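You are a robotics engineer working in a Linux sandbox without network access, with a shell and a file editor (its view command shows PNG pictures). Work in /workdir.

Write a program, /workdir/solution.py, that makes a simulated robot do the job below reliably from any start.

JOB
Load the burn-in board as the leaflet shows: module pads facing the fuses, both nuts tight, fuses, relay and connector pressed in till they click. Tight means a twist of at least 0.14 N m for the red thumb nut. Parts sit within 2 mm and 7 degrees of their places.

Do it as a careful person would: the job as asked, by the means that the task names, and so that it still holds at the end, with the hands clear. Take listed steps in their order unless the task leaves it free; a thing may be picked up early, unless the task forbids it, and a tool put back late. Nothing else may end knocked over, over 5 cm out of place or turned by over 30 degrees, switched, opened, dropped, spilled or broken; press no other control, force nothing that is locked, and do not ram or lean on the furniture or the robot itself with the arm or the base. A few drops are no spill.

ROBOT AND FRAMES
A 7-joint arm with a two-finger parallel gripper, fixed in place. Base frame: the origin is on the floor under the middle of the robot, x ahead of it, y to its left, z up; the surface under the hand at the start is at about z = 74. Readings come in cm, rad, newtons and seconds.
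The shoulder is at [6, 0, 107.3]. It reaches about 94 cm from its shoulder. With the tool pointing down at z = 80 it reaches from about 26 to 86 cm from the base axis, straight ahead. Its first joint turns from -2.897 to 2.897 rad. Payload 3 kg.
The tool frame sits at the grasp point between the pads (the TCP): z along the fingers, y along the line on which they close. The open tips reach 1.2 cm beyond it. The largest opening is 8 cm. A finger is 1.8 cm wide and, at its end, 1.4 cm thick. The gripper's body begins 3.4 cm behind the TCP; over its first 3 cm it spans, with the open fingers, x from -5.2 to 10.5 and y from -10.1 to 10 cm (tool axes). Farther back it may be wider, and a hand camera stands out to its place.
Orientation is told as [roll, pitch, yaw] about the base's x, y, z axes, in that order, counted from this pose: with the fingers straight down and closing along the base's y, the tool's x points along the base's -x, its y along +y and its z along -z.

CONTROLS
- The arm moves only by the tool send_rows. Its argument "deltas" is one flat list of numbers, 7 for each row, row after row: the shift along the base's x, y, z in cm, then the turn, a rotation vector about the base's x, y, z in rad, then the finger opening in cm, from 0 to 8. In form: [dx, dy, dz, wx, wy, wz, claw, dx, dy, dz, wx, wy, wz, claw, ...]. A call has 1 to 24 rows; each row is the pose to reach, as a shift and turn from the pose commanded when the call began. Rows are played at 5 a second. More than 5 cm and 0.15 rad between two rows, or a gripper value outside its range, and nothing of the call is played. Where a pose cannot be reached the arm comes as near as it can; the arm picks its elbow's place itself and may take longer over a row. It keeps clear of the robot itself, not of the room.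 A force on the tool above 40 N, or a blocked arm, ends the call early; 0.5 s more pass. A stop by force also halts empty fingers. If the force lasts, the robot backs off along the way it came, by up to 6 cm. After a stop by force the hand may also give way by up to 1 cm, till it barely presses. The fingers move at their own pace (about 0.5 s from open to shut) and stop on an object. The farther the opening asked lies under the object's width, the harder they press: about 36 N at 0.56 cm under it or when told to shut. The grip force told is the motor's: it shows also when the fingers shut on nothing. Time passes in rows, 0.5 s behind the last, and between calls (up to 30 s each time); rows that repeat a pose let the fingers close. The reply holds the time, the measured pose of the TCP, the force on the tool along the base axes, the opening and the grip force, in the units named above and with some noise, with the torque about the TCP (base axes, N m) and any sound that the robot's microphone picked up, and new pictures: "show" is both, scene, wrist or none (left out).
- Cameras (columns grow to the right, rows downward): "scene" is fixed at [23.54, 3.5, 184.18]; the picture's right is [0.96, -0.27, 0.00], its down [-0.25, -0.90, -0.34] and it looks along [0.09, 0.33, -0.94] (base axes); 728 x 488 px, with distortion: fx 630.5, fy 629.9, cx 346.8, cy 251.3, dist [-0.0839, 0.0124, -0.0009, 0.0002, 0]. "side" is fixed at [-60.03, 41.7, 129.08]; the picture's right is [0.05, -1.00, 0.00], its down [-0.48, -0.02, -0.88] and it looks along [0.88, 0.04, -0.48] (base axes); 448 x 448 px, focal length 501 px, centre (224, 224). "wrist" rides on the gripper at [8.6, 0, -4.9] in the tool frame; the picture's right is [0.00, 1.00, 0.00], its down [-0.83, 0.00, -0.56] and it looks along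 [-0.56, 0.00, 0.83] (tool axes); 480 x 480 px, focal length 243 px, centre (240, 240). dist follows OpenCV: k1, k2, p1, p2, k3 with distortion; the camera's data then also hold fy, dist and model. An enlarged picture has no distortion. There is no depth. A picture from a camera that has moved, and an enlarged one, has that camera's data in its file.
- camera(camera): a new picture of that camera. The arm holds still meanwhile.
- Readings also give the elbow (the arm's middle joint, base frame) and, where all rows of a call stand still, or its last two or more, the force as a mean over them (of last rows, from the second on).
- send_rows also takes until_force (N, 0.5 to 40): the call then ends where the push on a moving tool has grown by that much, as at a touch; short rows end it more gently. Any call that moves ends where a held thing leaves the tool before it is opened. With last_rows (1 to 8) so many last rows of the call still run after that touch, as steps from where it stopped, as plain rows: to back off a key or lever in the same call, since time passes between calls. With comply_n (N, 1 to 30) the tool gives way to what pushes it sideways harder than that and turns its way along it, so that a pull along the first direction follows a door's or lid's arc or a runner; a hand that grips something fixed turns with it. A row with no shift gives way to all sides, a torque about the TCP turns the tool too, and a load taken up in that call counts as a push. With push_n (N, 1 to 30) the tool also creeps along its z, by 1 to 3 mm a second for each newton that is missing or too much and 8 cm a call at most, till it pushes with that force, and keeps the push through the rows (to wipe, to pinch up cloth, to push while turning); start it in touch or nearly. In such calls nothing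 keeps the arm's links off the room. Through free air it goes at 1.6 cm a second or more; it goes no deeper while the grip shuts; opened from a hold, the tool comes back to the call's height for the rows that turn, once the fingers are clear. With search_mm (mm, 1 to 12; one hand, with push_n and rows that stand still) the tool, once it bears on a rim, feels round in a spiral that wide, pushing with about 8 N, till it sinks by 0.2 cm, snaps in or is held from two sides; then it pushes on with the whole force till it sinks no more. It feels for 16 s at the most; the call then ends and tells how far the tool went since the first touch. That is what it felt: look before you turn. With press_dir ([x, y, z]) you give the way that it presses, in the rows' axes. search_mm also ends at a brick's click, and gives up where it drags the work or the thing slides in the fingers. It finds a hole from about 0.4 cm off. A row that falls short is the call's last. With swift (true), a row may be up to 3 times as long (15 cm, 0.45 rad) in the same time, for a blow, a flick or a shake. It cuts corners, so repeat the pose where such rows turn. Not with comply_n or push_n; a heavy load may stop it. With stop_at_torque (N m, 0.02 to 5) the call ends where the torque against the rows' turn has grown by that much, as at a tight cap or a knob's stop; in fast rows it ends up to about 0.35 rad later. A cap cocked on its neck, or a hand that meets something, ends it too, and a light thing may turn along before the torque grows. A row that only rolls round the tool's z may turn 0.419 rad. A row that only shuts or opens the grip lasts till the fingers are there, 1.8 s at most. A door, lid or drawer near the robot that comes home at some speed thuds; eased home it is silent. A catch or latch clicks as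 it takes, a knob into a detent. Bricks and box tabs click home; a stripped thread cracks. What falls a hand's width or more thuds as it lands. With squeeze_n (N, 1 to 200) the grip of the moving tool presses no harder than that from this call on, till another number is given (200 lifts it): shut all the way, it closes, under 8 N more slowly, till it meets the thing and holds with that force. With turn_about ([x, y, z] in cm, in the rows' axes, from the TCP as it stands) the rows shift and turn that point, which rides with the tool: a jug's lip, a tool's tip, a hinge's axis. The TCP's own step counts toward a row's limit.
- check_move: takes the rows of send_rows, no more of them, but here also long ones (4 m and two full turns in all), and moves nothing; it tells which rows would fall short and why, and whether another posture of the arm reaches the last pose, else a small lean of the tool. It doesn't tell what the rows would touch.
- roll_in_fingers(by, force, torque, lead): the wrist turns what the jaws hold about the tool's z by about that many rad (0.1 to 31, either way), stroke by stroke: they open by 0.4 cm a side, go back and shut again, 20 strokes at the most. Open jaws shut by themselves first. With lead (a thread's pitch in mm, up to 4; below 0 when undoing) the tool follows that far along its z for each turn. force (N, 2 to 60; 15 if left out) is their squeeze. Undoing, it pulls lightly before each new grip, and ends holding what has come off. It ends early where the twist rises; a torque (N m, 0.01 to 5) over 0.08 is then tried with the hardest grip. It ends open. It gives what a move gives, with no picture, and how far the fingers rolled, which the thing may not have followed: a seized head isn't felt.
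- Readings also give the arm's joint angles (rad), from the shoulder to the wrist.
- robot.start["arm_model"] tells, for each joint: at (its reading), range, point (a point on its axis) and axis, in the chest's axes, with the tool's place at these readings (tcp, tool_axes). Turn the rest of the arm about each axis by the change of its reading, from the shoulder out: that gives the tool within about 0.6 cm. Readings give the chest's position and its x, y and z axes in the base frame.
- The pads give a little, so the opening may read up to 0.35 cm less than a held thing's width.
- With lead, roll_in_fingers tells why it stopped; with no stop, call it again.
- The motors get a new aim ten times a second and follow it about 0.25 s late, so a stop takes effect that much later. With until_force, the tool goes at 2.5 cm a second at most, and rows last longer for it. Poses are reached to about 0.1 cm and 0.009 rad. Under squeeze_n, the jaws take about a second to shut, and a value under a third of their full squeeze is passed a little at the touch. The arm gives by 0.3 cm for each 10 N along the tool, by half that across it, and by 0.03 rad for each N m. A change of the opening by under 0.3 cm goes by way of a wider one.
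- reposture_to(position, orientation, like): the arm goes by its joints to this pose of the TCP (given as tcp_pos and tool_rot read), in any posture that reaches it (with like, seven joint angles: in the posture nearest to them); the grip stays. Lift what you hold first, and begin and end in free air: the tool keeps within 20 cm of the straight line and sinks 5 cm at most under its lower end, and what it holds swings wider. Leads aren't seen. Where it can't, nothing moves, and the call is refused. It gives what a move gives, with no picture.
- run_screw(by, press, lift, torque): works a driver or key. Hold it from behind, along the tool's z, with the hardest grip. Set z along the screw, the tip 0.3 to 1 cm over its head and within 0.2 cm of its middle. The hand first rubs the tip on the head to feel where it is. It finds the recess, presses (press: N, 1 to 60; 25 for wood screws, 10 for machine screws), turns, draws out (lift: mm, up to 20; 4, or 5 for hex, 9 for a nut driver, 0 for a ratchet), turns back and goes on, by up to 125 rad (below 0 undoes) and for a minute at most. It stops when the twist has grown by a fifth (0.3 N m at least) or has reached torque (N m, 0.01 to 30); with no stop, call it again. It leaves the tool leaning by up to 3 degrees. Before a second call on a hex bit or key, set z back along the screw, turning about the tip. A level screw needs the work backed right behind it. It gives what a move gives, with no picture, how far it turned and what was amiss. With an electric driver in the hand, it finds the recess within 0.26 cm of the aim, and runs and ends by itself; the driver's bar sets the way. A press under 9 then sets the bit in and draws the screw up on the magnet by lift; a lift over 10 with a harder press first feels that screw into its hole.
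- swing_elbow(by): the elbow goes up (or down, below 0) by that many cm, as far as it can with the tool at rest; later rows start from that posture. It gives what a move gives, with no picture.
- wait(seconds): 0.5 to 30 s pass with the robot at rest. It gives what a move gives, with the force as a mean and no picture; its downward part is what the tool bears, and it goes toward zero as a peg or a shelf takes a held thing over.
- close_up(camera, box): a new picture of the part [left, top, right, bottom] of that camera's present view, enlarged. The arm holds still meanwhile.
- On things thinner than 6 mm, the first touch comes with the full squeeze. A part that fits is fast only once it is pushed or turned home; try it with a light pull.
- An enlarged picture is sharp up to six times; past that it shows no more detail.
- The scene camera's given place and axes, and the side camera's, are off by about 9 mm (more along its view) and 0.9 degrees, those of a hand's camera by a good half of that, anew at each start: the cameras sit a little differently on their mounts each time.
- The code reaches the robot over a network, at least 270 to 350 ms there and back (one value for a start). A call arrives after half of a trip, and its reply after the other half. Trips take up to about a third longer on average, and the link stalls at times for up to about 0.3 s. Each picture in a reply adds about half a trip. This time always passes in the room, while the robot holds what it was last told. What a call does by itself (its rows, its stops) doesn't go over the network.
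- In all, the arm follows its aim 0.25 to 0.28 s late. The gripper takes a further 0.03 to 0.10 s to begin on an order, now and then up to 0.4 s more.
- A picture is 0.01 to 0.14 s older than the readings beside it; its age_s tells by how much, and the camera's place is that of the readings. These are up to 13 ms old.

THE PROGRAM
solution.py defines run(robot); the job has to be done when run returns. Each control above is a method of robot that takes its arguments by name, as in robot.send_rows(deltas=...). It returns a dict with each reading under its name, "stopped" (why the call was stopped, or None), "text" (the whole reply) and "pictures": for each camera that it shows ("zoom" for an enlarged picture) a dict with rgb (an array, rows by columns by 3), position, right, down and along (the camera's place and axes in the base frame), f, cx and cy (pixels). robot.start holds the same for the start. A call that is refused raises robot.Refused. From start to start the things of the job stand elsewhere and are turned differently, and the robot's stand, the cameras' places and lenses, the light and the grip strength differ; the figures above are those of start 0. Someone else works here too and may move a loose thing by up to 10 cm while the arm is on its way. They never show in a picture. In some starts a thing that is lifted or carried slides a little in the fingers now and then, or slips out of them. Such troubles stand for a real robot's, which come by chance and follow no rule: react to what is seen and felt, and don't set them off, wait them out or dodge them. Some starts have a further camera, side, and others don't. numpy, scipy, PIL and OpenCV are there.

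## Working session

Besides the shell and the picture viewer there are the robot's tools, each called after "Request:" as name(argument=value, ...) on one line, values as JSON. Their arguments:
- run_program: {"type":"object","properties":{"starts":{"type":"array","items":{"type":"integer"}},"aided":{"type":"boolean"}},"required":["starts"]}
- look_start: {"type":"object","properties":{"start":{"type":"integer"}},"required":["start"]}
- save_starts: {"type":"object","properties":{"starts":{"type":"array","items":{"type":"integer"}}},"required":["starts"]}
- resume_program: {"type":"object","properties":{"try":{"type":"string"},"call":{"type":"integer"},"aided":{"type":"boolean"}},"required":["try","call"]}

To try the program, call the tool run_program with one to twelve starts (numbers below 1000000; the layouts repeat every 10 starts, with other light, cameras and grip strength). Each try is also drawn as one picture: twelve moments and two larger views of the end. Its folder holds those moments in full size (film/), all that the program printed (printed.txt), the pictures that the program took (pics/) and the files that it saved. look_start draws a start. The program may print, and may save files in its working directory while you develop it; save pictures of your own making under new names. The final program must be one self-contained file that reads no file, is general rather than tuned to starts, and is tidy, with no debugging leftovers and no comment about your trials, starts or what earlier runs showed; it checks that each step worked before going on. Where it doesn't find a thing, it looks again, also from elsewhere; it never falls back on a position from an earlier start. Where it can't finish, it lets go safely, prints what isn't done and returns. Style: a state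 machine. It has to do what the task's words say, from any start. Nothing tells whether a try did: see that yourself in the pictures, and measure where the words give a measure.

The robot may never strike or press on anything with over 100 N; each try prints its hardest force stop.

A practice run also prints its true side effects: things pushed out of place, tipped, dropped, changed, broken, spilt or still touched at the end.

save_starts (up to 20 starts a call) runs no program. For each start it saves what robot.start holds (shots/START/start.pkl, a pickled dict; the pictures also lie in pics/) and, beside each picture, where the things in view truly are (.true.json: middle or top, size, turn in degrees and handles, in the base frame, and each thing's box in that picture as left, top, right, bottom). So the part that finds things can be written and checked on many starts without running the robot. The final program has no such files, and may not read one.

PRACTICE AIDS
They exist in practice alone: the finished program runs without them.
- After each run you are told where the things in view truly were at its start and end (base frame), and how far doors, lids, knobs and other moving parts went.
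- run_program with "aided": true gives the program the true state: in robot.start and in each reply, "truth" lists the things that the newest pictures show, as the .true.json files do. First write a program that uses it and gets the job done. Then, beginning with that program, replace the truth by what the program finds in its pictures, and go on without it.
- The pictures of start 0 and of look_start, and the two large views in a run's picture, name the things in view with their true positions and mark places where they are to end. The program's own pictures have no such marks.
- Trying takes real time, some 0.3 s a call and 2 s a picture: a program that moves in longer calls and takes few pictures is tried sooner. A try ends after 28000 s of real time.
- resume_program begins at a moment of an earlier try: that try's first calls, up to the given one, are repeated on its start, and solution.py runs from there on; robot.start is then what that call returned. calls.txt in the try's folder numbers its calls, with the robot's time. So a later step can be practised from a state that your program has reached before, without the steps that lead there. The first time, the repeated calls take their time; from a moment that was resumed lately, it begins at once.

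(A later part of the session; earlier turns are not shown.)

```bash
cd /workdir && cat src/30_vision*
```

```text
# -------------------------------------------------------------------------------------- vision

# Hue, its half width (both in degrees) and the least saturation of each paint.
PAINTS = {"red": (2, 15, 0.4), "orange": (27, 12, 0.4), "yellow": (50, 13, 0.42), "green": (132, 32, 0.26),
          "blue": (219, 18, 0.38), "purple": (278, 28, 0.26)}
ALIKE = {"dark green": ("green", "black"), "black": ("dark green",), "white": ("metal",), "metal": ("white",)}


class Colours:
    """Tells how well pixels match a named colour, from 0 to 1."""

    def __init__(self, rgb):
        red, green, blue = np.moveaxis(np.asarray(rgb, np.float32), -1, 0)
        self.value = np.maximum(np.maximum(red, green), blue)
        self.warmth = red - (green + blue) / 2
        self.chroma, self.hue = cv2.cartToPolar(self.warmth, (green - blue) * np.float32(0.866), angleInDegrees=True)
        self.saturation = self.chroma / (self.value + 10)

    def like(self, colour):
        if colour in PAINTS:
            hue, width, least = PAINTS[colour]
            off = np.abs(np.abs(self.hue - (hue + 180) % 360) - 180)
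            return ramp(off, width + 3, width - 3) * ramp(self.saturation, least - 0.07, least + 0.07)
        if colour == "black":
            return ramp(self.value, 112, 48) * ramp(self.chroma, 30, 18)
        if colour == "dark green":
            return np.maximum(self.like("green"), ramp(self.value, 85, 55) * ramp(self.chroma, 30, 18))
        if colour in ("white", "metal"):
            return ramp(self.value, 70, 200) * ramp(self.saturation, 0.3, 0.2) * ramp(self.warmth, -14, -2)
        if colour == "cream":
            return ramp(self.value, 70, 130) * ramp(self.warmth, -5, 12)
        return np.zeros(self.value.shape, np.float32)


class View:
    """A picture and the camera that took it; `mount` corrects the place that was told."""

    def __init__(self, picture, mount=None, gain=1.0):
        axes = np.array([picture["right"], picture["down"], picture["along"]]).T
        self.told = Pose(picture["position"], Rotation.from_matrix(axes).as_matrix())
        self.pose = self.told @ (mount or Pose())
        self.focal = np.array([picture["f"], picture.get("fy", picture["f"])])
        self.centre = np.array([picture["cx"], picture["cy"]]) - 0.5
        self.bend = np.array(picture.get("dist", (0, 0)))[:2]
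        self.rgb = (picture["rgb"] * gain).astype(np.float32)
        self.size = np.array(self.rgb.shape[1::-1])
        self.wide = self.focal[0] < 0.6 * self.size[0]
        self.tool, self.blockers = None, []

    def project(self, points, pose=None):
        local = (pose or self.pose).inv @ points
        flat = local[..., :2] / np.maximum(local[..., 2:], 1e-3)
        if self.bend.any():
            square = np.minimum((flat ** 2).sum(-1, keepdims=True), 1.0)
            flat = flat * (1 + self.bend[0] * square + self.bend[1] * square ** 2)
        return flat * self.focal + self.centre

    def rays(self, pixels):
        flat = (np.atleast_2d(pixels) - self.centre) / self.focal
        return unit(np.c_[flat, np.ones(len(flat))] @ self.pose.rot.T)

    def at_height(self, pixel, z):
        ray = self.rays(pixel)[0]
        return self.pose.pos + ray * (z - self.pose.pos[2]) / min(ray[2], -1e-3)

    def scale(self, point):
        """Pixels per cm at a point."""
        return self.focal[0] / max((self.pose.inv @ point)[2], 1.0)

    def shows(self, pixels, margin=0):
        return ((pixels >= margin) & (pixels <= self.size - 1 - margin)).all(-1)

    def sample(self, pixels):
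        return cv2.remap(self.rgb, pixels.astype(np.float32), None, cv2.INTER_LINEAR,
                         borderMode=cv2.BORDER_REPLICATE)

    def cast(self, things, pixels):
        """The distance and colour of what each pixel should show of the (shape, pose) things."""
        rays = self.rays(pixels)
        nearest, colours = np.full(len(rays), np.inf), np.full(len(rays), "", object)
        for shape, pose in things:
            distance, colour = shape.cast(pose.inv @ self.pose.pos, rays @ pose.rot)
            first = distance < nearest
            nearest[first], colours[first] = distance[first], colour[first]
        return nearest, colours


Outline = namedtuple("Outline", "edges fractions points normals offsets weights expected")


def find_outline(view, shape, pose, reach, others=()):
    """Pair points on the shape's visible outline with the colour edges within reach (cm) of them."""
    scale = view.scale(pose @ shape.middle)
    spacing = max(4 / scale, shape.radius / 40)
    edges, fractions = shape.contour(pose.inv @ view.pose.pos, spacing)
    points = shape.on_edges(edges, fractions)
    pixels = view.project(pose @ points)
    seen = view.shows(pixels, 6)
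    edges, fractions, points, pixels = edges[seen], fractions[seen], points[seen], pixels[seen]
    tangents = unit(view.project(pose @ shape.on_edges(edges, fractions + 0.01)) - pixels)
    normals = np.c_[-tangents[:, 1], tangents[:, 0]]

    distance = np.linalg.norm(pose @ points - view.pose.pos, axis=1)
    blockers = [*others, *view.blockers]
    things = [(shape, pose), *blockers]
    near_a, side_a = view.cast(things, pixels - 1.5 * normals)
    near_b, side_b = view.cast(things, pixels + 1.5 * normals)
    seen = (side_a != side_b) & (np.maximum(near_a, near_b) > distance - 0.15)
    for side in (-4, 0, 4):
        seen &= view.cast(blockers, pixels + side * normals)[0] > distance - 0.05
    edges, fractions, points, pixels, normals, side_a, side_b = (
        values[seen] for values in (edges, fractions, points, pixels, normals, side_a, side_b))
    if not seen.any():
        return Outline(edges, fractions, points, normals, np.zeros(0), np.zeros(0), 0)

    span, depth = int(np.ceil(max(reach * scale, 2))), 3
    steps = np.arange(-span - depth, span + depth + 1)
    profile = view.sample(pixels[:, None] + steps[:, None] * normals[:, None])
    colours = Colours(profile)
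    match = np.zeros(profile.shape[:2], np.float32)
    for colour in {*side_a, *side_b}:
        sign = (side_a == colour).astype(np.float32) - (side_b == colour)
        match += sign[:, None] * colours.like(colour)
    drop = cv2.filter2D(match, -1, np.float32([[1] * depth + [0] + [-1] * depth]) / depth)
    slope = np.linalg.norm(np.gradient(profile, axis=1), axis=2)
    shiny = (side_a == "metal") | (side_b == "metal")
    drop[shiny] = np.maximum(drop[shiny], np.minimum(slope[shiny] / 40, 0.5))
    merit = np.minimum(drop, 1) * np.minimum(slope / 25, 1) ** 0.5 * (1 - 0.3 * (steps / (span + depth)) ** 2)
    best = merit[:, depth:-depth].argmax(1) + depth
    rows = np.arange(len(best))
    window = best[:, None] + np.arange(-2, 3)
    mass = slope[rows[:, None], window] ** 2 + 1e-6
    shift = (mass * steps[window]).sum(1) / mass.sum(1)
    offsets = (pixels * normals).sum(1) + shift
    weights = ramp(merit[rows, best], 0.08, 0.4)
    return Outline(edges, fractions, points, normals, offsets, weights, len(points))


def misfit(view, outline, pose, camera=None):
    """The signed distances, in cm at the thing, between a posed outline and its edges."""
    pixels = view.project(pose @ outline.points, camera)
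    return ((pixels * outline.normals).sum(1) - outline.offsets) / view.scale(pose.pos)


def solve(residuals, weights, softness, home, springs):
    """A few robust Gauss-Newton steps on unknowns that start at zero and are drawn to `home` by springs."""
    x = np.zeros(len(home))
    for _ in range(3):
        now = residuals(x)
        slopes = np.array([residuals(x + step) - now for step in np.eye(len(x)) * 1e-4]).T / 1e-4
        weighted = slopes.T * (weights / (1 + (now / softness) ** 2))
        x = x - np.linalg.solve(weighted @ slopes + np.diag(springs + 1e-2), weighted @ now + springs * (x - home))
    return x


FREE = np.eye(6)
LEVEL = FREE[[0, 1, 2, 5]]
SLIDING = FREE[[0, 1, 5]]
ROCKING = FREE[[0, 1, 3, 4, 5]]
OUTLINE_ERROR = 0.008  # how well a whole outline is placed, in the mean


def fit(views, shape, pose, freedom=FREE, reaches=(0.3, 0.2, 0.12, 0.07, 0.05), others=(), spread=np.inf):
    """Refine a pose along the given freedoms; also gives the share of the outline that agrees.

    `spread` tells how far off the pose is likely to be along each; it settles what the views leave open.
    """
    share, home = 0.0, np.zeros(len(freedom))
    springs = (OUTLINE_ERROR / (home + spread)) ** 2
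    for reach in reaches:
        outlines = [find_outline(view, shape, pose, reach, others) for view in views]
        weights = np.concatenate([outline.weights for outline in outlines])
        if weights.sum() < 8:
            return pose, 0.0

        spin = np.r_[0, 0, 0, pose.rot[:, 2]] * shape.round
        moves = freedom - np.outer(freedom @ spin, spin)

        def residuals(x, start=pose, moves=moves, outlines=outlines):
            moved = start.nudged(x @ moves)
            return np.concatenate([misfit(view, line, moved) for view, line in zip(views, outlines)])

        x = solve(residuals, weights, reach / 3, home, springs * weights.sum())
        slack = max(0.035, 1.2 / min(view.scale(pose.pos) for view in views))
        share = float(np.mean((np.abs(residuals(x)) < slack) & (weights > 0.2)))
        pose, home = pose.nudged(x @ moves), home - x
    return pose, share


def fit_from_many(views, shape, starts, others):
    """The best free (pose, share) from some starts; while that is poor, the better fits are jolted and tried again."""
    def refined(start):
        return fit(views, shape, start, FREE, (0.6, 0.4, 0.25, 0.15, 0.1), others)

    def share(result):
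        return result[1]

    fits = sorted(map(refined, starts), key=share, reverse=True)
    for number, jolt in enumerate(np.random.default_rng(0).normal(size=(24, 6))):
        if fits[0][1] > 0.65:
            break
        rank = number % min(3, len(fits))
        pose = fits[rank][0]
        pose = pose.swung(turn(jolt[3:] * 0.4 / shape.radius), pose @ shape.middle).shifted(jolt[:3] * 0.25)
        fits[rank] = max(fits[rank], refined(pose), key=share)
        fits.sort(key=share, reverse=True)
    return fits[0]


class Plan:
    """A picture redrawn as seen from above on a level plane, `half` cm to each side of a point.

    The colours that the `known` things account for are left out of its maps; without `labels`,
    those of the trays' labels are kept, since a part may stand on one.
    """

    def __init__(self, view, middle, half, density, known=(), labels=True):
        self.eye, self.middle, self.density = view.pose.pos, np.asarray(middle, float), density
        self.radius = int(half * density)
        steps = np.arange(-self.radius, self.radius + 1) / density
        self.points = self.middle + np.stack([*np.meshgrid(steps, steps), np.zeros((len(steps),) * 2)], -1)
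        pixels = view.project(self.points)
        self.seen = view.shows(pixels)
        self.colours = Colours(view.sample(pixels))
        self.taken = [(None if shape is LEAFLET else piece.colour, hull) for shape, pose in known
                      if np.linalg.norm((pose @ shape.middle - self.middle)[:2]) < 1.5 * half + shape.radius + 4
                      for piece, hull in zip(shape.pieces, self.hulls(shape, pose, self.radius))
                      if labels or piece is not LABEL]
        self.taken += [(None, hull) for thing in view.blockers for hull in self.hulls(*thing, self.radius)]

    def map(self, colour):
        taken = np.zeros(self.seen.shape, np.uint8)
        for own, hull in self.taken:
            if own in (None, colour, *ALIKE.get(colour, ())):
                cv2.fillConvexPoly(taken, hull, 1, shift=3)
        taken = cv2.dilate(taken, np.ones((2 * round(0.12 * self.density) + 1,) * 2, np.uint8))
        return self.colours.like(colour) * (self.seen & (taken == 0))

    def hulls(self, shape, pose, radius):
        """The outlines of a thing's pieces, in eighths of a cell, where the middle is at `radius`."""
        rays = pose @ shape.points - self.eye
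        flat = self.eye + rays * (self.middle[2] - self.eye[2]) / np.minimum(rays[:, 2:], -1e-2)
        cells = np.round(((flat - self.middle)[:, :2] * self.density + radius) * 8).astype(np.int32)
        return [cv2.convexHull(corners) for corners in np.split(cells, shape.splits)]

    def paint(self, shape, pose, radius):
        """The colour numbers (from 1) that a thing shows within `radius` cells of the middle."""
        labels = np.zeros((2 * radius + 1,) * 2, np.uint8)
        from_below = (pose.inv @ self.eye)[2] < shape.middle[2]
        hulls = list(zip(shape.pieces, self.hulls(shape, pose, radius)))
        for piece, hull in sorted(hulls, key=lambda item: item[0].low, reverse=bool(from_below)):
            cv2.fillConvexPoly(labels, hull, shape.colours.index(piece.colour) + 1 if piece.colour else 0, shift=3)
        return labels


def search(view, shape, guesses, slack, known=()):
    """Slide each guessed pose by up to `slack` cm till its colours match; (score, pose), best first."""
    middle = guesses[0] @ shape.middle
    density = float(np.clip(24 / shape.radius, 3, 14))
    slant = np.linalg.norm(middle - view.pose.pos) / (view.pose.pos[2] - middle[2])
    radius = int((shape.radius * np.clip(slant, 1, 2) * 1.1 + 0.4) * density)
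    plan = Plan(view, middle, radius / density + slack, density, known, labels=False)
    size, shifts = cv2.getOptimalDFTSize(2 * plan.radius + 1), 2 * (plan.radius - radius) + 1

    def spectrum(image):
        return cv2.dft(cv2.copyMakeBorder(image.astype(np.float32), 0, size - len(image), 0, size - len(image), 0))

    maps = [spectrum(plan.map(colour)) for colour in shape.colours]
    margin = np.ones((2 * max(2, round(0.22 * density)) + 1,) * 2, np.uint8)
    found = []
    for guess in guesses:
        labels = plan.paint(shape, guess, radius)
        total, weights = np.zeros((size, size), np.float32), 1e-6
        for number, seen in enumerate(maps, 1):
            inside = (labels == number).astype(np.uint8)
            count = cv2.countNonZero(inside)
            if count >= 8:
                around = cv2.dilate(inside, margin) - inside
                template = (inside / count - around / max(cv2.countNonZero(around), 1)) * count ** 0.5
                total += cv2.mulSpectrums(seen, spectrum(template), 0, conjB=True)
                weights += count ** 0.5
        scores = cv2.idft(total, flags=cv2.DFT_REAL_OUTPUT | cv2.DFT_SCALE)[:shifts, :shifts] / weights
        _, score, _, cell = cv2.minMaxLoc(scores)
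        found.append((score, guess.shifted(np.r_[(np.array(cell) + radius - plan.radius) / density, 0])))
    return sorted(found, key=lambda item: -item[0])


Patch = namedtuple("Patch", "middle area size yaw")


def blobs(plan, colour):
    """The patches of a colour, largest first."""
    mask = (cv2.GaussianBlur(plan.map(colour), None, 0.15 * plan.density) > 0.4).astype(np.uint8)
    thin = 2 * round(0.2 * plan.density) + 1
    mask = cv2.morphologyEx(mask, cv2.MORPH_OPEN, cv2.getStructuringElement(cv2.MORPH_ELLIPSE, (thin, thin)))
    patches = []
    for contour in cv2.findContours(mask, cv2.RETR_EXTERNAL, cv2.CHAIN_APPROX_SIMPLE)[0]:
        middle, size, angle = cv2.minAreaRect(contour)
        patches.append(Patch(plan.middle + np.r_[(np.array(middle) - plan.radius) / plan.density, 0],
                             cv2.contourArea(contour) / plan.density ** 2, np.array(size) / plan.density, angle * DEG))
    return sorted(patches, key=lambda patch: -patch.area)


def spot_board(view):
    """The best (score, pose) for the board in a wide picture."""
    below = np.r_[np.clip(view.at_height(view.centre, TABLE_GUESS)[:2], -60, 60), TABLE_GUESS + BOARD_HEIGHT]
    best = (0.0, None)
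    for patch in [patch for patch in blobs(Plan(view, below, 90, 3), "green") if 60 < patch.area < 700][:2]:
        guesses = [flat_pose(*patch.middle, yaw) for yaw in np.arange(0, 360, 5) * DEG]
        best = max(best, search(view, BOARD, guesses, 6)[0], key=lambda item: item[0])
    return best


def calibrate(views, board):
    """The hand camera's mounting error and the board's pose, from several views of the board."""
    outlines, used = [], []
    for view in views:
        guesses = [board.nudged(np.r_[0, 0, 0, 0, 0, yaw]) for yaw in np.arange(-4, 5, 2) * DEG]
        pose, _ = fit([view], BOARD, search(view, BOARD, guesses, 2.5)[0][1], LEVEL, (0.6, 0.4, 0.25))
        pose, share = fit([view], BOARD, pose, FREE, (0.25, 0.15, 0.1))
        if share > 0.5:
            outlines.append(find_outline(view, BOARD, pose, 0.1))
            used.append(view)
    if len(used) < len(views) - 1:
        return None

    def residuals(x):
        pose = board.nudged(x[6:] @ LEVEL)
        misfits = [misfit(view, line, pose, view.told @ Pose().nudged(x[:6])) * line.weights
                   for view, line in zip(used, outlines)]
        return np.concatenate([*misfits, [0.5 * (pose.pos[2] - BOARD_HEIGHT - TABLE_GUESS)]])

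    result = least_squares(residuals, np.zeros(10), loss="soft_l1", f_scale=0.03)
    if np.median(np.abs(result.fun)) > 0.04:
        return None
    return Pose().nudged(result.x[:6]), board.nudged(result.x[6:] @ LEVEL)
```

```bash
cd /workdir && cat src/35_world* src/40_arm*
```

```text
# --------------------------------------------------------------------------------------- world

TABLE_COLOUR = np.array([128, 143, 150])


def white_balance(view, board):
    """The gains that give the table before and behind the board its usual colour."""
    spots = np.array([(x, y, -BOARD_HEIGHT) for x in range(-12, 13) for y in (-16, -14, -12, 11, 13)])
    return TABLE_COLOUR / np.maximum(np.median(view.sample(view.project(board @ spots)[None])[0], axis=0), 30)


class Terrain:
    """How high the things stand over each spot of the table."""

    CELL = 0.1
    CORNER, SIZE = np.array([-75, -35]), np.array([1500, 800])

    def __init__(self, table, things, heights=None):
        self.table = table
        self.heights = np.zeros(self.SIZE, np.float32) if heights is None else heights.copy()
        self.widened = {}
        for shape, pose in things:
            self._add(shape, table.inv @ pose)

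    def _cells(self, points):
        return np.clip(np.round((points[..., :2] - self.CORNER) / self.CELL).astype(int), 0, self.SIZE - 1)

    def _add(self, shape, pose):
        for index, corners in enumerate(shape.corners):
            cells = self._cells(pose @ corners)
            (x0, y0), (x1, y1) = cells.min(0), cells.max(0) + 1
            spots = np.moveaxis(np.mgrid[x0:x1, y0:y1], 0, -1) * self.CELL + self.CORNER
            origins = pose.inv @ np.concatenate([spots, np.full((*spots.shape[:2], 1), 100)], -1)
            patch = self.heights[x0:x1, y0:y1]
            np.maximum(patch, 100 - shape.entry(index, origins, -pose.rot[2]), out=patch)

    def heights_within(self, margin):
        if margin not in self.widened:
            size = 2 * round(margin / self.CELL) + 1
            around = cv2.getStructuringElement(cv2.MORPH_ELLIPSE if margin < 1 else cv2.MORPH_RECT, (size, size))
            self.widened[margin] = cv2.dilate(self.heights, around)
        return self.widened[margin]

    def intrusion(self, points, margin):
        """How far the points would have to rise to lie over all that is within margin of them."""
        local = self.table.inv @ points
        return float((self.heights_within(margin)[tuple(self._cells(local).T)] - local[:, 2]).max())

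    def floor(self, point):
        """The point on the surface that a small part would rest on there."""
        x, y = self._cells(self.table.inv @ point)
        patch = self.heights[max(x - 8, 0):x + 9, max(y - 8, 0):y + 9]
        return np.r_[point[:2], self.table.pos[2] + np.median(patch)]


class Part:
    """One of the parts: where it is, whether it is set in, and how often it has given trouble."""

    def __init__(self, kind, pose):
        self.kind, self.pose = kind, pose
        self.installed, self.troubles = False, 0

    @property
    def middle(self):
        return self.pose @ self.kind.shape.middle


class World:
    """All that is known to be on the table."""

    def __init__(self, board):
        self.board = self.laid_board = board
        self.table = board.raised(-BOARD_HEIGHT)
        self.fixtures = {shape: board @ usual for shape, _, usual in FIXTURES}
        self.clutter, self.parts, self.refuted = [], [], []
        self.ground = self.lay_ground()

    def lay_ground(self):
        self.laid_board = self.board
        installed = [(part.kind.shape, part.pose) for part in self.parts if part.installed]
        return Terrain(self.table, [(BOARD, self.board), *self.fixtures.items(), *installed])

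    def install(self, part):
        part.installed = True
        self.ground = self.lay_ground()

    def things(self, but=None):
        parts = [(part.kind.shape, part.pose) for part in self.parts if part is not but]
        return [(BOARD, self.board), *self.fixtures.items(), *parts]

    def terrain(self, but=None):
        parts = [(part.kind.shape, part.pose) for part in self.loose() if part is not but]
        return Terrain(self.table, parts + self.clutter, self.ground.heights)

    def loose(self, kind=None):
        return [part for part in self.parts if not part.installed and kind in (None, part.kind)]

    def on_board(self, part):
        return BOARD.distance((self.board.inv @ part.middle * (1, 1, 0))[None])[0] < 0.3

    def missing(self, kind):
        return kind.count - sum(part.kind is kind for part in self.parts)

    def move_board(self, board):
        """Take a new pose for the board, and for all that is set into it."""
        for part in self.parts:
            if part.installed:
                part.pose = board @ self.board.inv @ part.pose
        self.board = board
        if np.abs(self.laid_board.step_to(board) * (1, 1, 1, 10, 10, 10)).max() > 0.08:
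            self.ground = self.lay_ground()

    def track_board(self, view, start=None):
        """Follow the board, which slides a little as it is worked on; tells whether it was seen."""
        start = start or self.board
        covers = [part for part in self.parts if part.installed and part.kind is PLATE]
        others = [(part.kind.shape, start @ self.board.inv @ part.pose if part.installed else part.pose)
                  for part in self.parts if part not in covers]
        shape = COVERED_BOARD if covers else BOARD
        board, share = fit([view], shape, start, SLIDING, (0.5, 0.3, 0.15, 0.1, 0.07), others, (1, 1, 0.01))
        self.share = share
        if share > 0.5:
            self.move_board(board)
        return share > 0.5

    def find_board(self, view):
        """Place the board anew from a picture of all of it; tells whether it was seen."""
        guesses = [self.board.nudged(np.r_[0, 0, 0, 0, 0, yaw]) for yaw in np.arange(-30, 31, 3) * DEG]
        return self.track_board(view) or self.track_board(view, search(view, BOARD, guesses, 12)[0][1])

    def drop_absent(self, view):
        """Forget the modules that a view of the open board does not show in their sockets."""
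        if not any(part.installed and part.kind is PLATE for part in self.parts):
            for part in [part for part in self.parts if part.installed and part.kind is MODULE]:
                if fit([view], MODULE.shape, part.pose, SLIDING, (0.15, 0.1), self.things(but=part), 0.03)[1] < 0.22:
                    self.parts.remove(part)

    def find_fixtures(self, views):
        """Place the trays and the leaflet; tells whether all were seen."""
        shares = []
        for shape, mark, usual in FIXTURES:
            guesses = [(self.board @ usual).nudged(np.r_[0, 0, 0, 0, 0, yaw]) for yaw in np.arange(-24, 25, 2) * DEG]
            starts = [self.fixtures[shape], *(search(view, mark, guesses, 14)[0][1] for view in views if view.wide)]
            fits = [fit(views, shape, start, SLIDING, (2, 1, 0.5, 0.25, 0.12)) for start in starts]
            self.fixtures[shape], share = max(fits, key=lambda result: result[1])
            shares.append(share)
        self.ground = self.lay_ground()
        return min(shares) > 0.3

    def unexplained(self, view, colours):
        """For each colour the patches of it in a view that none of the known things accounts for."""
        middle = view.at_height(view.size / 2, self.table.pos[2] + 1)
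        scale = view.scale(middle)
        plan = Plan(view, middle, min(0.7 * view.size[0] / scale, 60), min(scale, 10), self.things())
        return {colour: blobs(plan, colour) for colour in colours}

    def best_poses(self, kind, rests, view, point, slack, count, known):
        """The few best (score, pose) of a part resting near a point, each in another rest or yaw."""
        floor = self.ground.floor(point)
        step = min(15 * DEG, 0.7 / kind.shape.radius)
        guesses = [kind.resting(turn(EZ * yaw) @ rest, floor) for rest in rests for yaw in kind.yaws(rest, step)]
        best = []
        for score, pose in search(view, kind.shape, guesses, slack, known):
            if all(kind.difference(pose, other)[1] > 0.5 for _, other in best):
                best.append((score, pose))
                if len(best) == count:
                    break
        return best

    def put_down(self, kind, pose):
        """The pose moved up or down onto the surface under it."""
        return kind.resting(pose.rot, self.ground.floor(pose @ kind.shape.middle))

    def sightings(self, view, kinds, rests, freedom):
        """(merit, part) for each way to explain a patch of colour in a view as a missing part."""
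        kinds = [kind for kind in kinds if self.missing(kind) and view.wide == (kind is PLATE)]
        patches = self.unexplained(view, {cue for kind in kinds for cue in kind.cues}) if kinds else {}
        known = self.things()
        for kind in kinds:
            radius, tried = kind.shape.radius, []
            for patch in (patch for cue in kind.cues for patch in patches[cue]):
                if not (radius ** 2 / 14 < patch.area < 8 * radius ** 2 and view.shows(view.project(patch.middle), 15)
                        and (self.table.inv @ patch.middle)[1] > TABLE_FRONT
                        and all(np.linalg.norm(patch.middle - other) > 0.6 * radius for other in tried)):
                    continue
                tried.append(patch.middle)
                poses = self.best_poses(kind, kind.rests[:rests], view, patch.middle, 0.8 + 0.5 * radius, 3, known)
                for score, pose in poses:
                    if score > max(0.5 * kind.contrast, 0.8 * poses[0][0]):
                        pose, share = fit([view], kind.shape, self.put_down(kind, pose), freedom,
                                          (0.5, 0.25, 0.12), known)
                        part = Part(kind, pose)
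                        doubt = sum(old.kind is kind and self.overlap(part, old) for old in self.refuted)
                        yield score * share / kind.contrast * 0.75 ** doubt, part

    def find_parts(self, views):
        """Add the missing parts that the views show: first those that plainly rest as usual."""
        for kinds, rests, freedom, least in (([PLATE], 1, FREE, 0.3), (KINDS, 1, SLIDING, 0.62),
                                             (KINDS, None, SLIDING, 0.5), (KINDS, None, ROCKING, 0.35)):
            found = [sighting for view in views for sighting in self.sightings(view, kinds, rests, freedom)]
            for merit, part in sorted(found, key=lambda sighting: -sighting[0]):
                if merit > least and self.missing(part.kind) and not any(self.overlap(part, old) for old in self.parts):
                    if part.kind is PLATE:
                        part.pose = fit(views, PLATE.shape, part.pose, FREE, (1, 0.5, 0.25, 0.12), self.things())[0]
                    self.parts.append(part)

    def locate(self, part, views):
        """Place a part exactly from close views in two directions; tells whether it is there."""
        kind, others = part.kind, self.things(but=part)
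        rests = kind.rests[:1 if kind is PLATE else None]
        starts = [self.put_down(kind, pose) for _, pose in self.best_poses(kind, rests, views[0], part.middle, 2.5, 4, others)]
        pose, share = fit_from_many(views, kind.shape, (part.pose, *starts), others)
        part.share = share
        if share < 0.45 or not -1.0 < self.terrain(but=part).intrusion(pose @ kind.points, 0.3) < 1.5:
            return False
        pose = kind.squared(pose, self.board.rot[:, 0])
        ups = [(same.rot.T @ rest[2]) for rest in kind.rests for same in kind.symmetries]
        up = pose.rot @ max(ups, key=lambda up: up @ pose.rot[2])
        resting = self.put_down(kind, pose.swung(align(up, EZ), pose @ kind.shape.middle))
        shift, angle = kind.difference(pose, resting)
        part.snap = f"{shift:.2f} {angle:.3f}"
        if shift < 0.12 and angle * kind.shape.radius < 0.12:
            pose = fit(views, kind.shape, resting, SLIDING, (0.12, 0.07), others)[0]
        part.pose = kind.squared(pose, self.board.rot[:, 0])
        return True

    def locate_in_hand(self, part, view, guesses, spread):
        """Place a held part exactly, from the first guess that fits or else the best; tells whether it was seen.

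        `spread` is how far off a guess may be along the tool's axes and about them.
        """
        shape, others, axes = part.kind.shape, self.things(but=part), view.tool.rot.T
        fits = []
        for guess in guesses:
            shifts = np.c_[axes, np.zeros((3, 3))]
            turns = np.c_[np.cross(axes, guess.pos - guess @ shape.middle), axes]
            pose, share = fit([view], shape, guess, np.r_[shifts, turns], (0.25, 0.15, 0.1, 0.06), others, spread)
            off = np.r_[axes @ (pose @ shape.middle - guess @ shape.middle), axes @ guess.step_to(pose)[3:]]
            strain = np.sum((off / spread) ** 2)
            fits.append((share - 0.02 * strain, share, pose))
            if share > 0.5 and strain < 4:
                break
        merit, share, pose = max(fits, key=lambda result: result[0])
        part.share, part.snap = share, f"{len(fits)} {merit:.2f} {(axes @ (pose @ shape.middle - part.middle)).round(2)} {(axes @ part.pose.step_to(pose)[3:]).round(3)}"
        if merit > 0.3:
            part.pose = pose
        return merit > 0.3

    def fit_on_axis(self, part, view, start):
        """The (pose, share) of a part that may sit higher or lower in its slot, and a little to one side."""
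        freedom = np.array([FREE[2], np.r_[view.tool.rot[:, 1], 0, 0, 0]])
        return fit([view], part.kind.shape, start, freedom, (0.5, 0.3, 0.15, 0.07), self.things(but=part))

    @staticmethod
    def overlap(a, b):
        if np.linalg.norm(a.middle - b.middle) > a.kind.shape.radius + b.kind.shape.radius:
            return False
        a, b = sorted((a, b), key=lambda part: part.kind.shape.radius)
        return np.mean(b.kind.shape.distance(b.pose.inv @ a.pose @ a.kind.points) < 0.15) > 0.2

    def find_clutter(self, views):
        """Keep the fingers off whatever else is brightly coloured, such as leads."""
        self.clutter = []
        for view in (view for view in views if not view.wide):
            for patches in self.unexplained(view, PAINTS).values():
                for patch in (patch for patch in patches if patch.area > 1.5):
                    shape = Shape(box("", 0, 0, *(patch.size + 0.6), -1, 0.3))
                    self.clutter.append((shape, flat_pose(*patch.middle, patch.yaw)))


# ----------------------------------------------------------------------------------------- arm

TOOL_DOWN = np.diag([-1.0, 1.0, -1.0])
CAMERA = Pose((8.6, 0, -4.96), np.array([(0, 1, 0), (-0.8268, 0, -0.5625), (-0.5625, 0, 0.8268)]).T)
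CAMERA_FOCAL, CAMERA_SIZE = 242.6, 480
ROW_SHIFT, ROW_TURN, ROW_ROLL, ROWS_A_CALL = 4.5, 0.14, 0.41, 20
TWIST_MIDDLE = 0.785  # the middle of the last joint's range, as a yaw counted from the arm's own heading


def tool_rotation(yaw, lean=(0, 0, 0)):
    return turn(lean) @ turn(EZ * yaw) @ TOOL_DOWN


def lean_and_yaw(rot):
    lean = align(-EZ, rot[:, 2])
    return turn_vector(lean), heading((lean.T @ rot @ TOOL_DOWN)[:, 0])


def nearest_turn(angle, near):
    return near + (angle - near + np.pi) % (2 * np.pi) - np.pi


class Waypoint(namedtuple("Waypoint", "pos lean yaw")):
    """A tool pose whose yaw keeps count of whole turns, so that the last joint stays in its range."""

    def at_least(self, z):
        return self._replace(pos=np.r_[self.pos[:2], max(self.pos[2], z)])


def rows_through(waypoints):
    """Poses a row apart along straight lines between waypoints, with a pause at each."""
    poses = []
    for start, end in zip(waypoints, waypoints[1:]):
        shift, lean, yaw = (b - a for a, b in zip(start, end))
        count = int(np.ceil(max(np.linalg.norm(shift) / ROW_SHIFT, (np.linalg.norm(lean) + abs(yaw)) / ROW_TURN) - 1e-3))
        poses += [Pose(start.pos + shift * t, tool_rotation(start.yaw + yaw * t, start.lean + lean * t))
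                  for t in np.minimum(np.arange(1, count + 2) / max(count, 1), 1)] if count else []
    return poses


class Kinematics:
    """The arm's joints, to tell beforehand whether and how a pose can be reached."""

    def __init__(self, start):
        model = start["arm_model"]
        chest = Pose(start["chest position"], np.array(start["chest axes"]).T)
        self.zero, self.limits = np.array(model["at"]), np.array(model["range"])
        self.points, self.axes = chest @ model["point"], unit(np.array(model["axis"]) @ chest.rot.T)
        self.tool = chest @ Pose(model["tcp"], np.array(model["tool_axes"]).T)
        self.shoulder = self.points[0]

    def forward(self, joints):
        """The tool's pose, and a point on and the direction of each joint's axis."""
        moved, points, axes = Pose(), [], []
        for angle, point, axis in zip(joints - self.zero, self.points, self.axes):
            points.append(moved @ point)
            axes.append(moved.rot @ axis)
            rot = turn(axis * angle)
            moved = moved @ Pose(point - rot @ point, rot)
        return moved @ self.tool, np.array(points), np.array(axes)

    def azimuth(self, point):
        return heading(point - self.shoulder)

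    def distance(self, point):
        return float(np.linalg.norm((point - self.shoulder)[:2]))

    def solve(self, pose):
        """Joint angles for a pose, clear of the limits and in the arm's usual posture; or None."""
        azimuth = self.azimuth(pose.pos - 20 * pose.rot[:, 2])
        twist = nearest_turn(lean_and_yaw(pose.rot)[1] - azimuth, TWIST_MIDDLE)
        low, high = self.limits[:, 0] + 0.1, self.limits[:, 1] - 0.1
        low[[2, 4]], high[[2, 4]] = (-0.6, -1.4), (0.6, 1.4)
        joints = np.clip([azimuth, 0.5, 0, 2.0, 0, 0.6, -twist], low, high)
        weight = np.array([1, 1, 1, 30, 30, 30])
        for _ in range(25):
            tool, points, axes = self.forward(joints)
            error = tool.step_to(pose) * weight
            if np.linalg.norm(error) < 0.05:
                return joints
            ease = np.array([1, 1, 0.3, 1, 1, 1, 1]) * np.where((joints <= low) | (joints >= high), 0.05, 1)
            slopes = np.c_[np.cross(axes, tool.pos - points), axes].T * weight[:, None] * ease
            step = ease * (slopes.T @ np.linalg.solve(slopes @ slopes.T + 2 * np.eye(6), error))
            joints = np.clip(joints + step / max(1, np.abs(step).max() / 0.4), low, high)
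        return None


class Arm:
    """Moves and pictures, in absolute poses."""

    def __init__(self, robot):
        self.robot = robot
        self.reading = robot.start
        self.kinematics = Kinematics(robot.start)
        self.mount, self.gain = Pose(), 1.0
        self.bias, self.biases = np.zeros(3), []
        self.aim = self.pose
        self.opening = min(self.width, 8.0)
        self.snapped = False  # whether a catch has been heard to take

    @property
    def pose(self):
        rot = Rotation.from_euler("xyz", self.reading["tool_rot"]).as_matrix()
        return Pose(self.reading["tcp_pos"] + self.bias, rot @ TOOL_DOWN)

    @property
    def joints(self):
        return np.array(self.reading["joint angles"])

    @property
    def width(self):
        return self.reading["width"]

    @property
    def force(self):
        return np.array(self.reading.get("mean force", self.reading["ft_force"]))

    def call(self, control, **arguments):
        """Run a control that leaves the tool at a place of its own choosing."""
        self.reading = getattr(self.robot, control)(**arguments)
        self.aim = self.pose
        self.snapped |= any(sound in str(self.reading.get("heard")) for sound in ("snap", "click"))
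        return self.reading

    def play(self, poses, **options):
        """Send poses as rows; gives the reason for a stop, or None."""
        while poses:
            rows, poses = poses[:ROWS_A_CALL], poses[ROWS_A_CALL:]
            deltas = [float(value) for pose in rows for value in (*self.aim.step_to(pose), self.opening)]
            stopped = self.call("send_rows", deltas=deltas, **options)["stopped"]
            if stopped and "left the tool" in stopped and self.opening > 0:
                # The part was let go on purpose, so the move goes on from the nearest row.
                gaps = [np.linalg.norm(self.aim.step_to(pose) * (1, 1, 1, 30, 30, 30)) for pose in rows]
                poses = rows[np.argmin(gaps):] + poses
            elif stopped:
                return stopped
            elif "push_n" not in options:
                self.aim = rows[-1]
        return None

    def line(self, goal, pace=ROW_SHIFT, **options):
        """Go straight from the commanded pose to a goal, by `pace` cm a row."""
        step = self.aim.step_to(goal)
        count = int(max(np.linalg.norm(step[:3]) / pace, np.linalg.norm(step[3:]) / ROW_TURN)) + 1
        return self.play([self.aim.nudged(step * row / count) for row in range(1, count + 1)], **options)

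    def shift(self, height, pace=ROW_SHIFT, **options):
        return self.line(self.aim.raised(height), pace, **options)

    def through(self, waypoints):
        """Go through free air by way of waypoints."""
        stopped = self.play(rows_through(waypoints))
        lag = self.aim.step_to(self.pose)
        self.aim = self.aim.nudged(lag * (0.3 if np.linalg.norm(lag[:3]) < 1 else 1))
        return stopped

    def waypoint(self, pose, joints):
        """A pose as a waypoint, with the yaw on the turn that these joint angles give it."""
        lean, yaw = lean_and_yaw(pose.rot)
        return Waypoint(pose.pos, lean, nearest_turn(yaw, self.kinematics.azimuth(pose.pos) - joints[6]))

    def settle(self, goal, tolerance, tries=4):
        """Work off the joints' stiction until the tool stands over the goal."""
        for _ in range(tries):
            error = self.pose.step_to(goal)
            twisted = np.linalg.norm(error[3:]) > 0.009
            if np.linalg.norm(error[:2]) < tolerance and abs(error[2]) < 3 * tolerance and not twisted:
                break
            self.play([self.aim.nudged(error * np.repeat([0.7, 0.7 * twisted], 3))])

    def roll(self, angle, opening, shift=None, pace=ROW_ROLL, **options):
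        """Shift, set the fingers and then turn the tool about the vertical; gives the reason for a stop, or None."""
        rows = [] if shift is None else [(*shift, 0, 0, 0, self.opening)]
        shift = np.zeros(3) if shift is None else shift
        rows += [(*shift, 0, 0, yaw, opening) for yaw in np.linspace(0, angle, int(abs(angle) / pace) + 2)]
        start, self.opening = self.aim, opening
        if not self.call("send_rows", deltas=[float(value) for row in rows for value in row], **options)["stopped"]:
            self.aim = start.nudged(np.array(rows[-1][:6]))
        return self.reading["stopped"]

    def grip(self, opening, **options):
        self.opening = float(np.clip(opening, 0, 8))
        return self.play([self.aim], **options)

    def bear_down(self, force, **options):
        """Push straight down with a force for a while."""
        return self.play([self.aim] * 5, push_n=force, press_dir=[0, 0, -1], **options)

    def look(self, point=None, half=None):
        """A picture from the hand, enlarged to show `half` cm to each side of a point."""
        if point is None:
            picture = self.robot.camera(camera="wrist")["pictures"]["wrist"]
        else:
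            local = (self.pose @ CAMERA @ self.mount).inv @ point
            scale = CAMERA_FOCAL / max(local[2], 3.0)
            size = np.clip(half * scale, CAMERA_SIZE / 12, CAMERA_SIZE / 2)
            middle = np.clip(CAMERA_SIZE / 2 + local[:2] * scale, size, CAMERA_SIZE - size)
            corners = [float(value) for value in (*(middle - size), *(middle + size))]
            picture = self.robot.close_up(camera="wrist", box=corners)["pictures"]["zoom"]
        view = View(picture, self.mount, self.gain)
        view.tool = view.told @ CAMERA.inv
        view.blockers = [(fingers(self.width), view.tool)]
        # The tool's reading is a little off from the camera's, by which all things are placed.
        self.biases.append(view.tool.pos - self.reading["tcp_pos"])
        self.bias = np.median(self.biases, axis=0)
        return view
```

```bash
cd /workdir && cat src/45_plan*
```

```text
# ------------------------------------------------------------------------------------ planning

PLAY = 0.7  # how much wider than a part the fingers open
MAX_LEAN = 62 * DEG
STAGING_MIDDLE, STAGING_HALF = (0, -3), (48, 14)  # the part of the table to lay things down on
HAND = np.concatenate([
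    Shape(box("", 0, 0, 4.0, 20.4, -5.0, -3.4), box("", 0, 0, 6.4, 20.6, -10, -5.0), box("", -4.4, 0, 2.4, 7, -8.4, -4.5),
          box("", 6, 0, 7, 3, -10, -8), rod("", 0, 0, 10, -26, -10)).surface(1.0),
    CAMERA @ Shape(box("", 0, 0.58, 2.5, 2.75, -3.6, -0.9)).surface(0.7)])
WRIST = unit(Shape(box("", 0, 0, 2, 2, -1, 1)).surface(0.5)) * 7

# Ways to bear on a hold: the room kept round the fingers, their shift along the tool's x, and a cost.
STANCES = [(margin, shift, extra + 0.6 * abs(shift))
           for margin, extra in ((0.35, 0), (0.15, 1)) for shift in (0, 0.3, -0.3, 0.6, -0.6, 0.9, -0.9)]

# The tool's pose in the part's frame, what it bears on, and where the part is to go.
Move = namedtuple("Move", "grasp hold target cost")


@lru_cache(maxsize=None)
def finger_points(*widths):
    return np.concatenate([fingers(width).surface(0.3) for width in widths])


@lru_cache(maxsize=32)
def approaches(holds):
    """All the pairs of a hold and a tool orientation, in the part's frame, that closes on it."""
    pairs = [(hold, turn(hold.axis * angle) @ np.c_[hold.across, closing, np.cross(hold.across, closing)])
             for hold in holds for closing in (hold.axis, -hold.axis) for angle in np.arange(0, 360, 3) * DEG]
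    return [hold for hold, _ in pairs], np.array([rot for _, rot in pairs])


def weakness(hold, grasp):
    """A cost for the pads bearing on too little of the part."""
    cover = hold.cover(grasp)
    if hold.strip:
        return np.inf if cover < 0.55 else 0
    return np.inf if cover * hold.area < 0.08 else max(0.35 / (cover * hold.area) - 0.5, 0)


class Planner:
    """Chooses grasps, viewpoints and routes that the arm reaches and that touch nothing."""

    def __init__(self, kinematics, terrain):
        self.kinematics, self.terrain = kinematics, terrain
        self.solved = {}

    def joints(self, tool):
        """The joint angles that reach a tool pose with the wrist clear of everything, or None."""
        key = (*np.round(tool.pos / 1.5), *np.round(tool.rot[:, 1:].ravel() * 30))
        if key not in self.solved:
            joints = self.kinematics.solve(tool)
            if joints is not None and self.terrain.intrusion(WRIST + self.kinematics.forward(joints)[1][4], 2) > 0:
                joints = None
            self.solved[key] = joints
        return self.solved[key]

    def reaches(self, tool):
        """Whether the arm can come straight down to a pose."""
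        return all(self.joints(tool.raised(height)) is not None for height in (0, 4.5, 9))

    def headroom(self, tool, margin, cargo=()):
        """How far the hand, at any opening, and what it carries stay over the things below."""
        points = np.concatenate([HAND, finger_points(0, 3, 6, 8)[::3], np.reshape(cargo, (-1, 3))])
        return -self.terrain.intrusion(tool @ points, margin)

    def vantage(self, point, poses):
        """The first of some poses that is free and in reach, swung about a point as far as needed."""
        axis = unit(np.cross(point - self.kinematics.shoulder, EZ)) * np.sign(self.kinematics.distance(point) - 45)
        for yaw in (0, 0.7, -0.7, 1.5, -1.5, 2.3, -2.3, np.pi):
            for lean in (0, 10, 20, 30, 42):
                for pose in poses:
                    pose = pose.swung(turn(axis * lean * DEG) @ turn(EZ * yaw), point)
                    if self.headroom(pose, 0.8) > 1.5 and self.joints(pose) is not None:
                        return pose
        return None

    def backed_off(self, kind, hold, grasp, pose, margin):
        """A grasp drawn up along the pads till the hand is clear with the part at a pose."""
        tool = pose @ grasp
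        lift = max(self.terrain.intrusion(tool @ finger_points(hold.width, hold.width + PLAY), margin) + kind.clearance,
                   self.terrain.intrusion(tool @ HAND, 0.8) + 0.4, 0)
        up = pose.rot[2] - grasp.rot[:, 1] * (pose.rot[2] @ grasp.rot[:, 1])
        return grasp.shifted(up * lift / (up @ up))

    def options(self, holds, pose, targets, facing, max_lean):
        """(cost, approach, target, stance) numbers for a move, cheapest first, before any check for room."""
        holds, rots = approaches(holds)
        ups = np.array([target.rot[2] for target, _ in targets])
        homeward = np.array([unit((self.kinematics.shoulder - target.pos) * (1, 1, 0)) @ target.rot for target, _ in targets])
        pick = np.arccos(np.clip(-rots[:, :, 2] @ pose.rot[2], -1, 1))[:, None]
        place = np.arccos(np.clip(-rots[:, :, 2] @ ups.T, -1, 1))
        costs = (np.array([hold.cost for hold in holds]) + 0.15 * (1 - rots[:, :, 0] @ (facing @ pose.rot)))[:, None]
        costs = costs + pick + 1.3 * place + 0.1 * (1 - rots[:, :, 0] @ homeward.T) + [cost for _, cost in targets]
        costs[(pick > MAX_LEAN) | (place > max_lean)] = np.inf
        costs = costs[..., None] + [stance[2] for stance in STANCES]
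        order = np.flatnonzero(np.isfinite(costs))
        order = order[np.argsort(costs.flat[order])]
        return zip(costs.flat[order], *np.unravel_index(order, costs.shape))

    def plan(self, kind, holds, pose, targets, facing, max_lean=MAX_LEAN, sway=0.0):
        """The best move of a part to one of some (pose, cost) targets, or None.

        `facing` is the direction in which the tool's x had best point at the pick.
        """
        options = self.options(holds, pose, targets, facing, max_lean)
        holds, rots = approaches(holds)
        best, picks = None, {}
        for cost, approach, number, stance in options:
            limit = best.cost - 0.05 if best else np.inf
            if cost >= limit:
                break
            hold, target = holds[approach], targets[number][0]
            if (approach, stance) not in picks:
                picks[approach, stance] = self.pick(kind, hold, rots[approach], pose, *STANCES[stance][:2])
            grasp, weak = picks[approach, stance]
            if cost + weak >= limit:
                continue
            pointing = (target @ grasp).rot[:, 2]
            ease = np.clip(angle_between(pointing, -EZ) - 30 * DEG, 0, sway)
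            if ease:
                target = kind.swayed(target, turn(unit(np.cross(pointing, -EZ)) * ease))
            grasp = self.backed_off(kind, hold, grasp, target, 0.15)
            cost += weakness(hold, grasp)
            if cost < limit and self.reaches(target @ grasp):
                if self.backed_off(kind, hold, grasp, pose, 0.15).step_to(grasp)[:3] @ pose.rot[2] > -0.02:
                    best = Move(grasp, hold, target, cost)
        return best

    def pick(self, kind, hold, rot, pose, margin, shift):
        """The deepest grasp from one direction on a part where it lies, and a cost for its weakness."""
        grasp = self.backed_off(kind, hold, Pose(hold.aim + rot @ (shift, 0, PAD / 2 - TIP), rot), pose, margin)
        weak = weakness(hold, grasp)
        return grasp, weak if weak < np.inf and self.reaches(pose @ grasp) else np.inf

    def pinching(self, kind, pose, seat):
        """The move that takes a flat fuse by its top end, to be set in once it is swung upright; or None."""
        grasp = min((same @ PINCH for same in kind.symmetries), key=lambda grasp: (pose @ grasp).rot[2, 2])
        tool, hold = pose @ grasp, kind.holds[0]
        if angle_between(tool.rot[:, 2], -EZ) > 0.2 or not self.reaches(tool):
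            return None
        if np.linalg.norm(self.backed_off(kind, hold, grasp, pose, 0.2).pos - grasp.pos) > 0.08:
            return None
        swung = align(grasp.rot[:, 2], -EZ) @ grasp.rot
        return Move(grasp, hold, min((seat @ same for same in kind.symmetries),
                                     key=lambda target: target.rot @ swung[:, 0] @ seat.rot[:, 1]), 0)

    def spots(self):
        """A few places on the table, roomy and in easy reach, to lay a part down on."""
        table, step = self.terrain.table, 5
        room = cv2.distanceTransform(np.uint8(self.terrain.heights < 0.05), cv2.DIST_L2, 3)[::step, ::step]
        flat = np.moveaxis(np.indices(room.shape), 0, -1) * step * Terrain.CELL + Terrain.CORNER
        points = table @ np.dstack([flat, np.zeros(room.shape)])
        reach = np.linalg.norm((points - self.kinematics.shoulder)[..., :2], axis=-1)
        merit = np.minimum(room * Terrain.CELL, 5.5) - 0.08 * np.abs(reach - 50) - 0.01 * np.abs(flat[..., 0])
        merit[(np.abs(flat - STAGING_MIDDLE) > STAGING_HALF).any(-1) | (room * Terrain.CELL < 3)] = -np.inf
        for _ in range(3):
            best = np.unravel_index(merit.argmax(), merit.shape)
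            if merit[best] > -np.inf:
                yield points[best]
            merit[np.linalg.norm(flat - flat[best], axis=-1) < 12] = -np.inf

    def staging(self, kind, pose, facing):
        """A move that rests a part as usual in the open, or else lays it so that this can follow."""
        table, spots = self.terrain.table, list(self.spots())
        holds = kind.holds + kind.spare_holds + (() if kind.round else kind.rough_holds(pose))
        for rest in kind.rests[:1] + sorted(kind.rests[1:], key=tilt):
            for spot in spots:
                # A lying part is best taken with its top away from the robot, and a fuse the other way round.
                top = unit((spot - self.kinematics.shoulder) * (1, 1, 0)) * (-1 if kind in FUSES.values() else 1)
                staged = [kind.resting(table.rot @ turn(EZ * yaw) @ rest, spot) for yaw in kind.yaws(rest, 30 * DEG)]
                targets = [(place @ same, (1 - place.rot[:, 2] @ top) * (1 if kind in FUSES.values() else 3))
                           for place in staged for same in kind.symmetries]
                move = self.plan(kind, holds, pose, targets, facing, sway=kind.sway)
                if move:
                    return move
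        return None

    def route(self, start, goal, cargo):
        """Waypoints between two: up as far as needed, across clear of the leaflet and the arm's base, and down."""
        table, shoulder, found = self.terrain.table, self.kinematics.shoulder, []
        middle = Waypoint(*((a + b) / 2 for a, b in zip(start, goal)))
        depth = (table.inv @ middle.pos)[1]
        least = min(40, np.linalg.norm(start.pos - goal.pos))
        for shift in {0, np.clip(depth + 2, 0, 12), np.clip(depth + 12, 0, 25)}:
            via = middle.pos - shift * table.rot[:, 1]
            via += unit((via - shoulder) * (1, 1, 0)) * max(least - self.kinematics.distance(via), 0)
            path = [start, goal] if np.allclose(via, middle.pos) else [start, middle._replace(pos=via), goal]
            needed = [(pose.pos[2], 1.2 - self.headroom(pose, 2, cargo)) for pose in rows_through(path)]
            cruise = max((z + lift for z, lift in needed if lift > 0), default=0)
            path = [start, *(point.at_least(cruise) for point in path), goal]
            found.append((len(rows_through(path)), shift, path))
        return min(found)[2]
```

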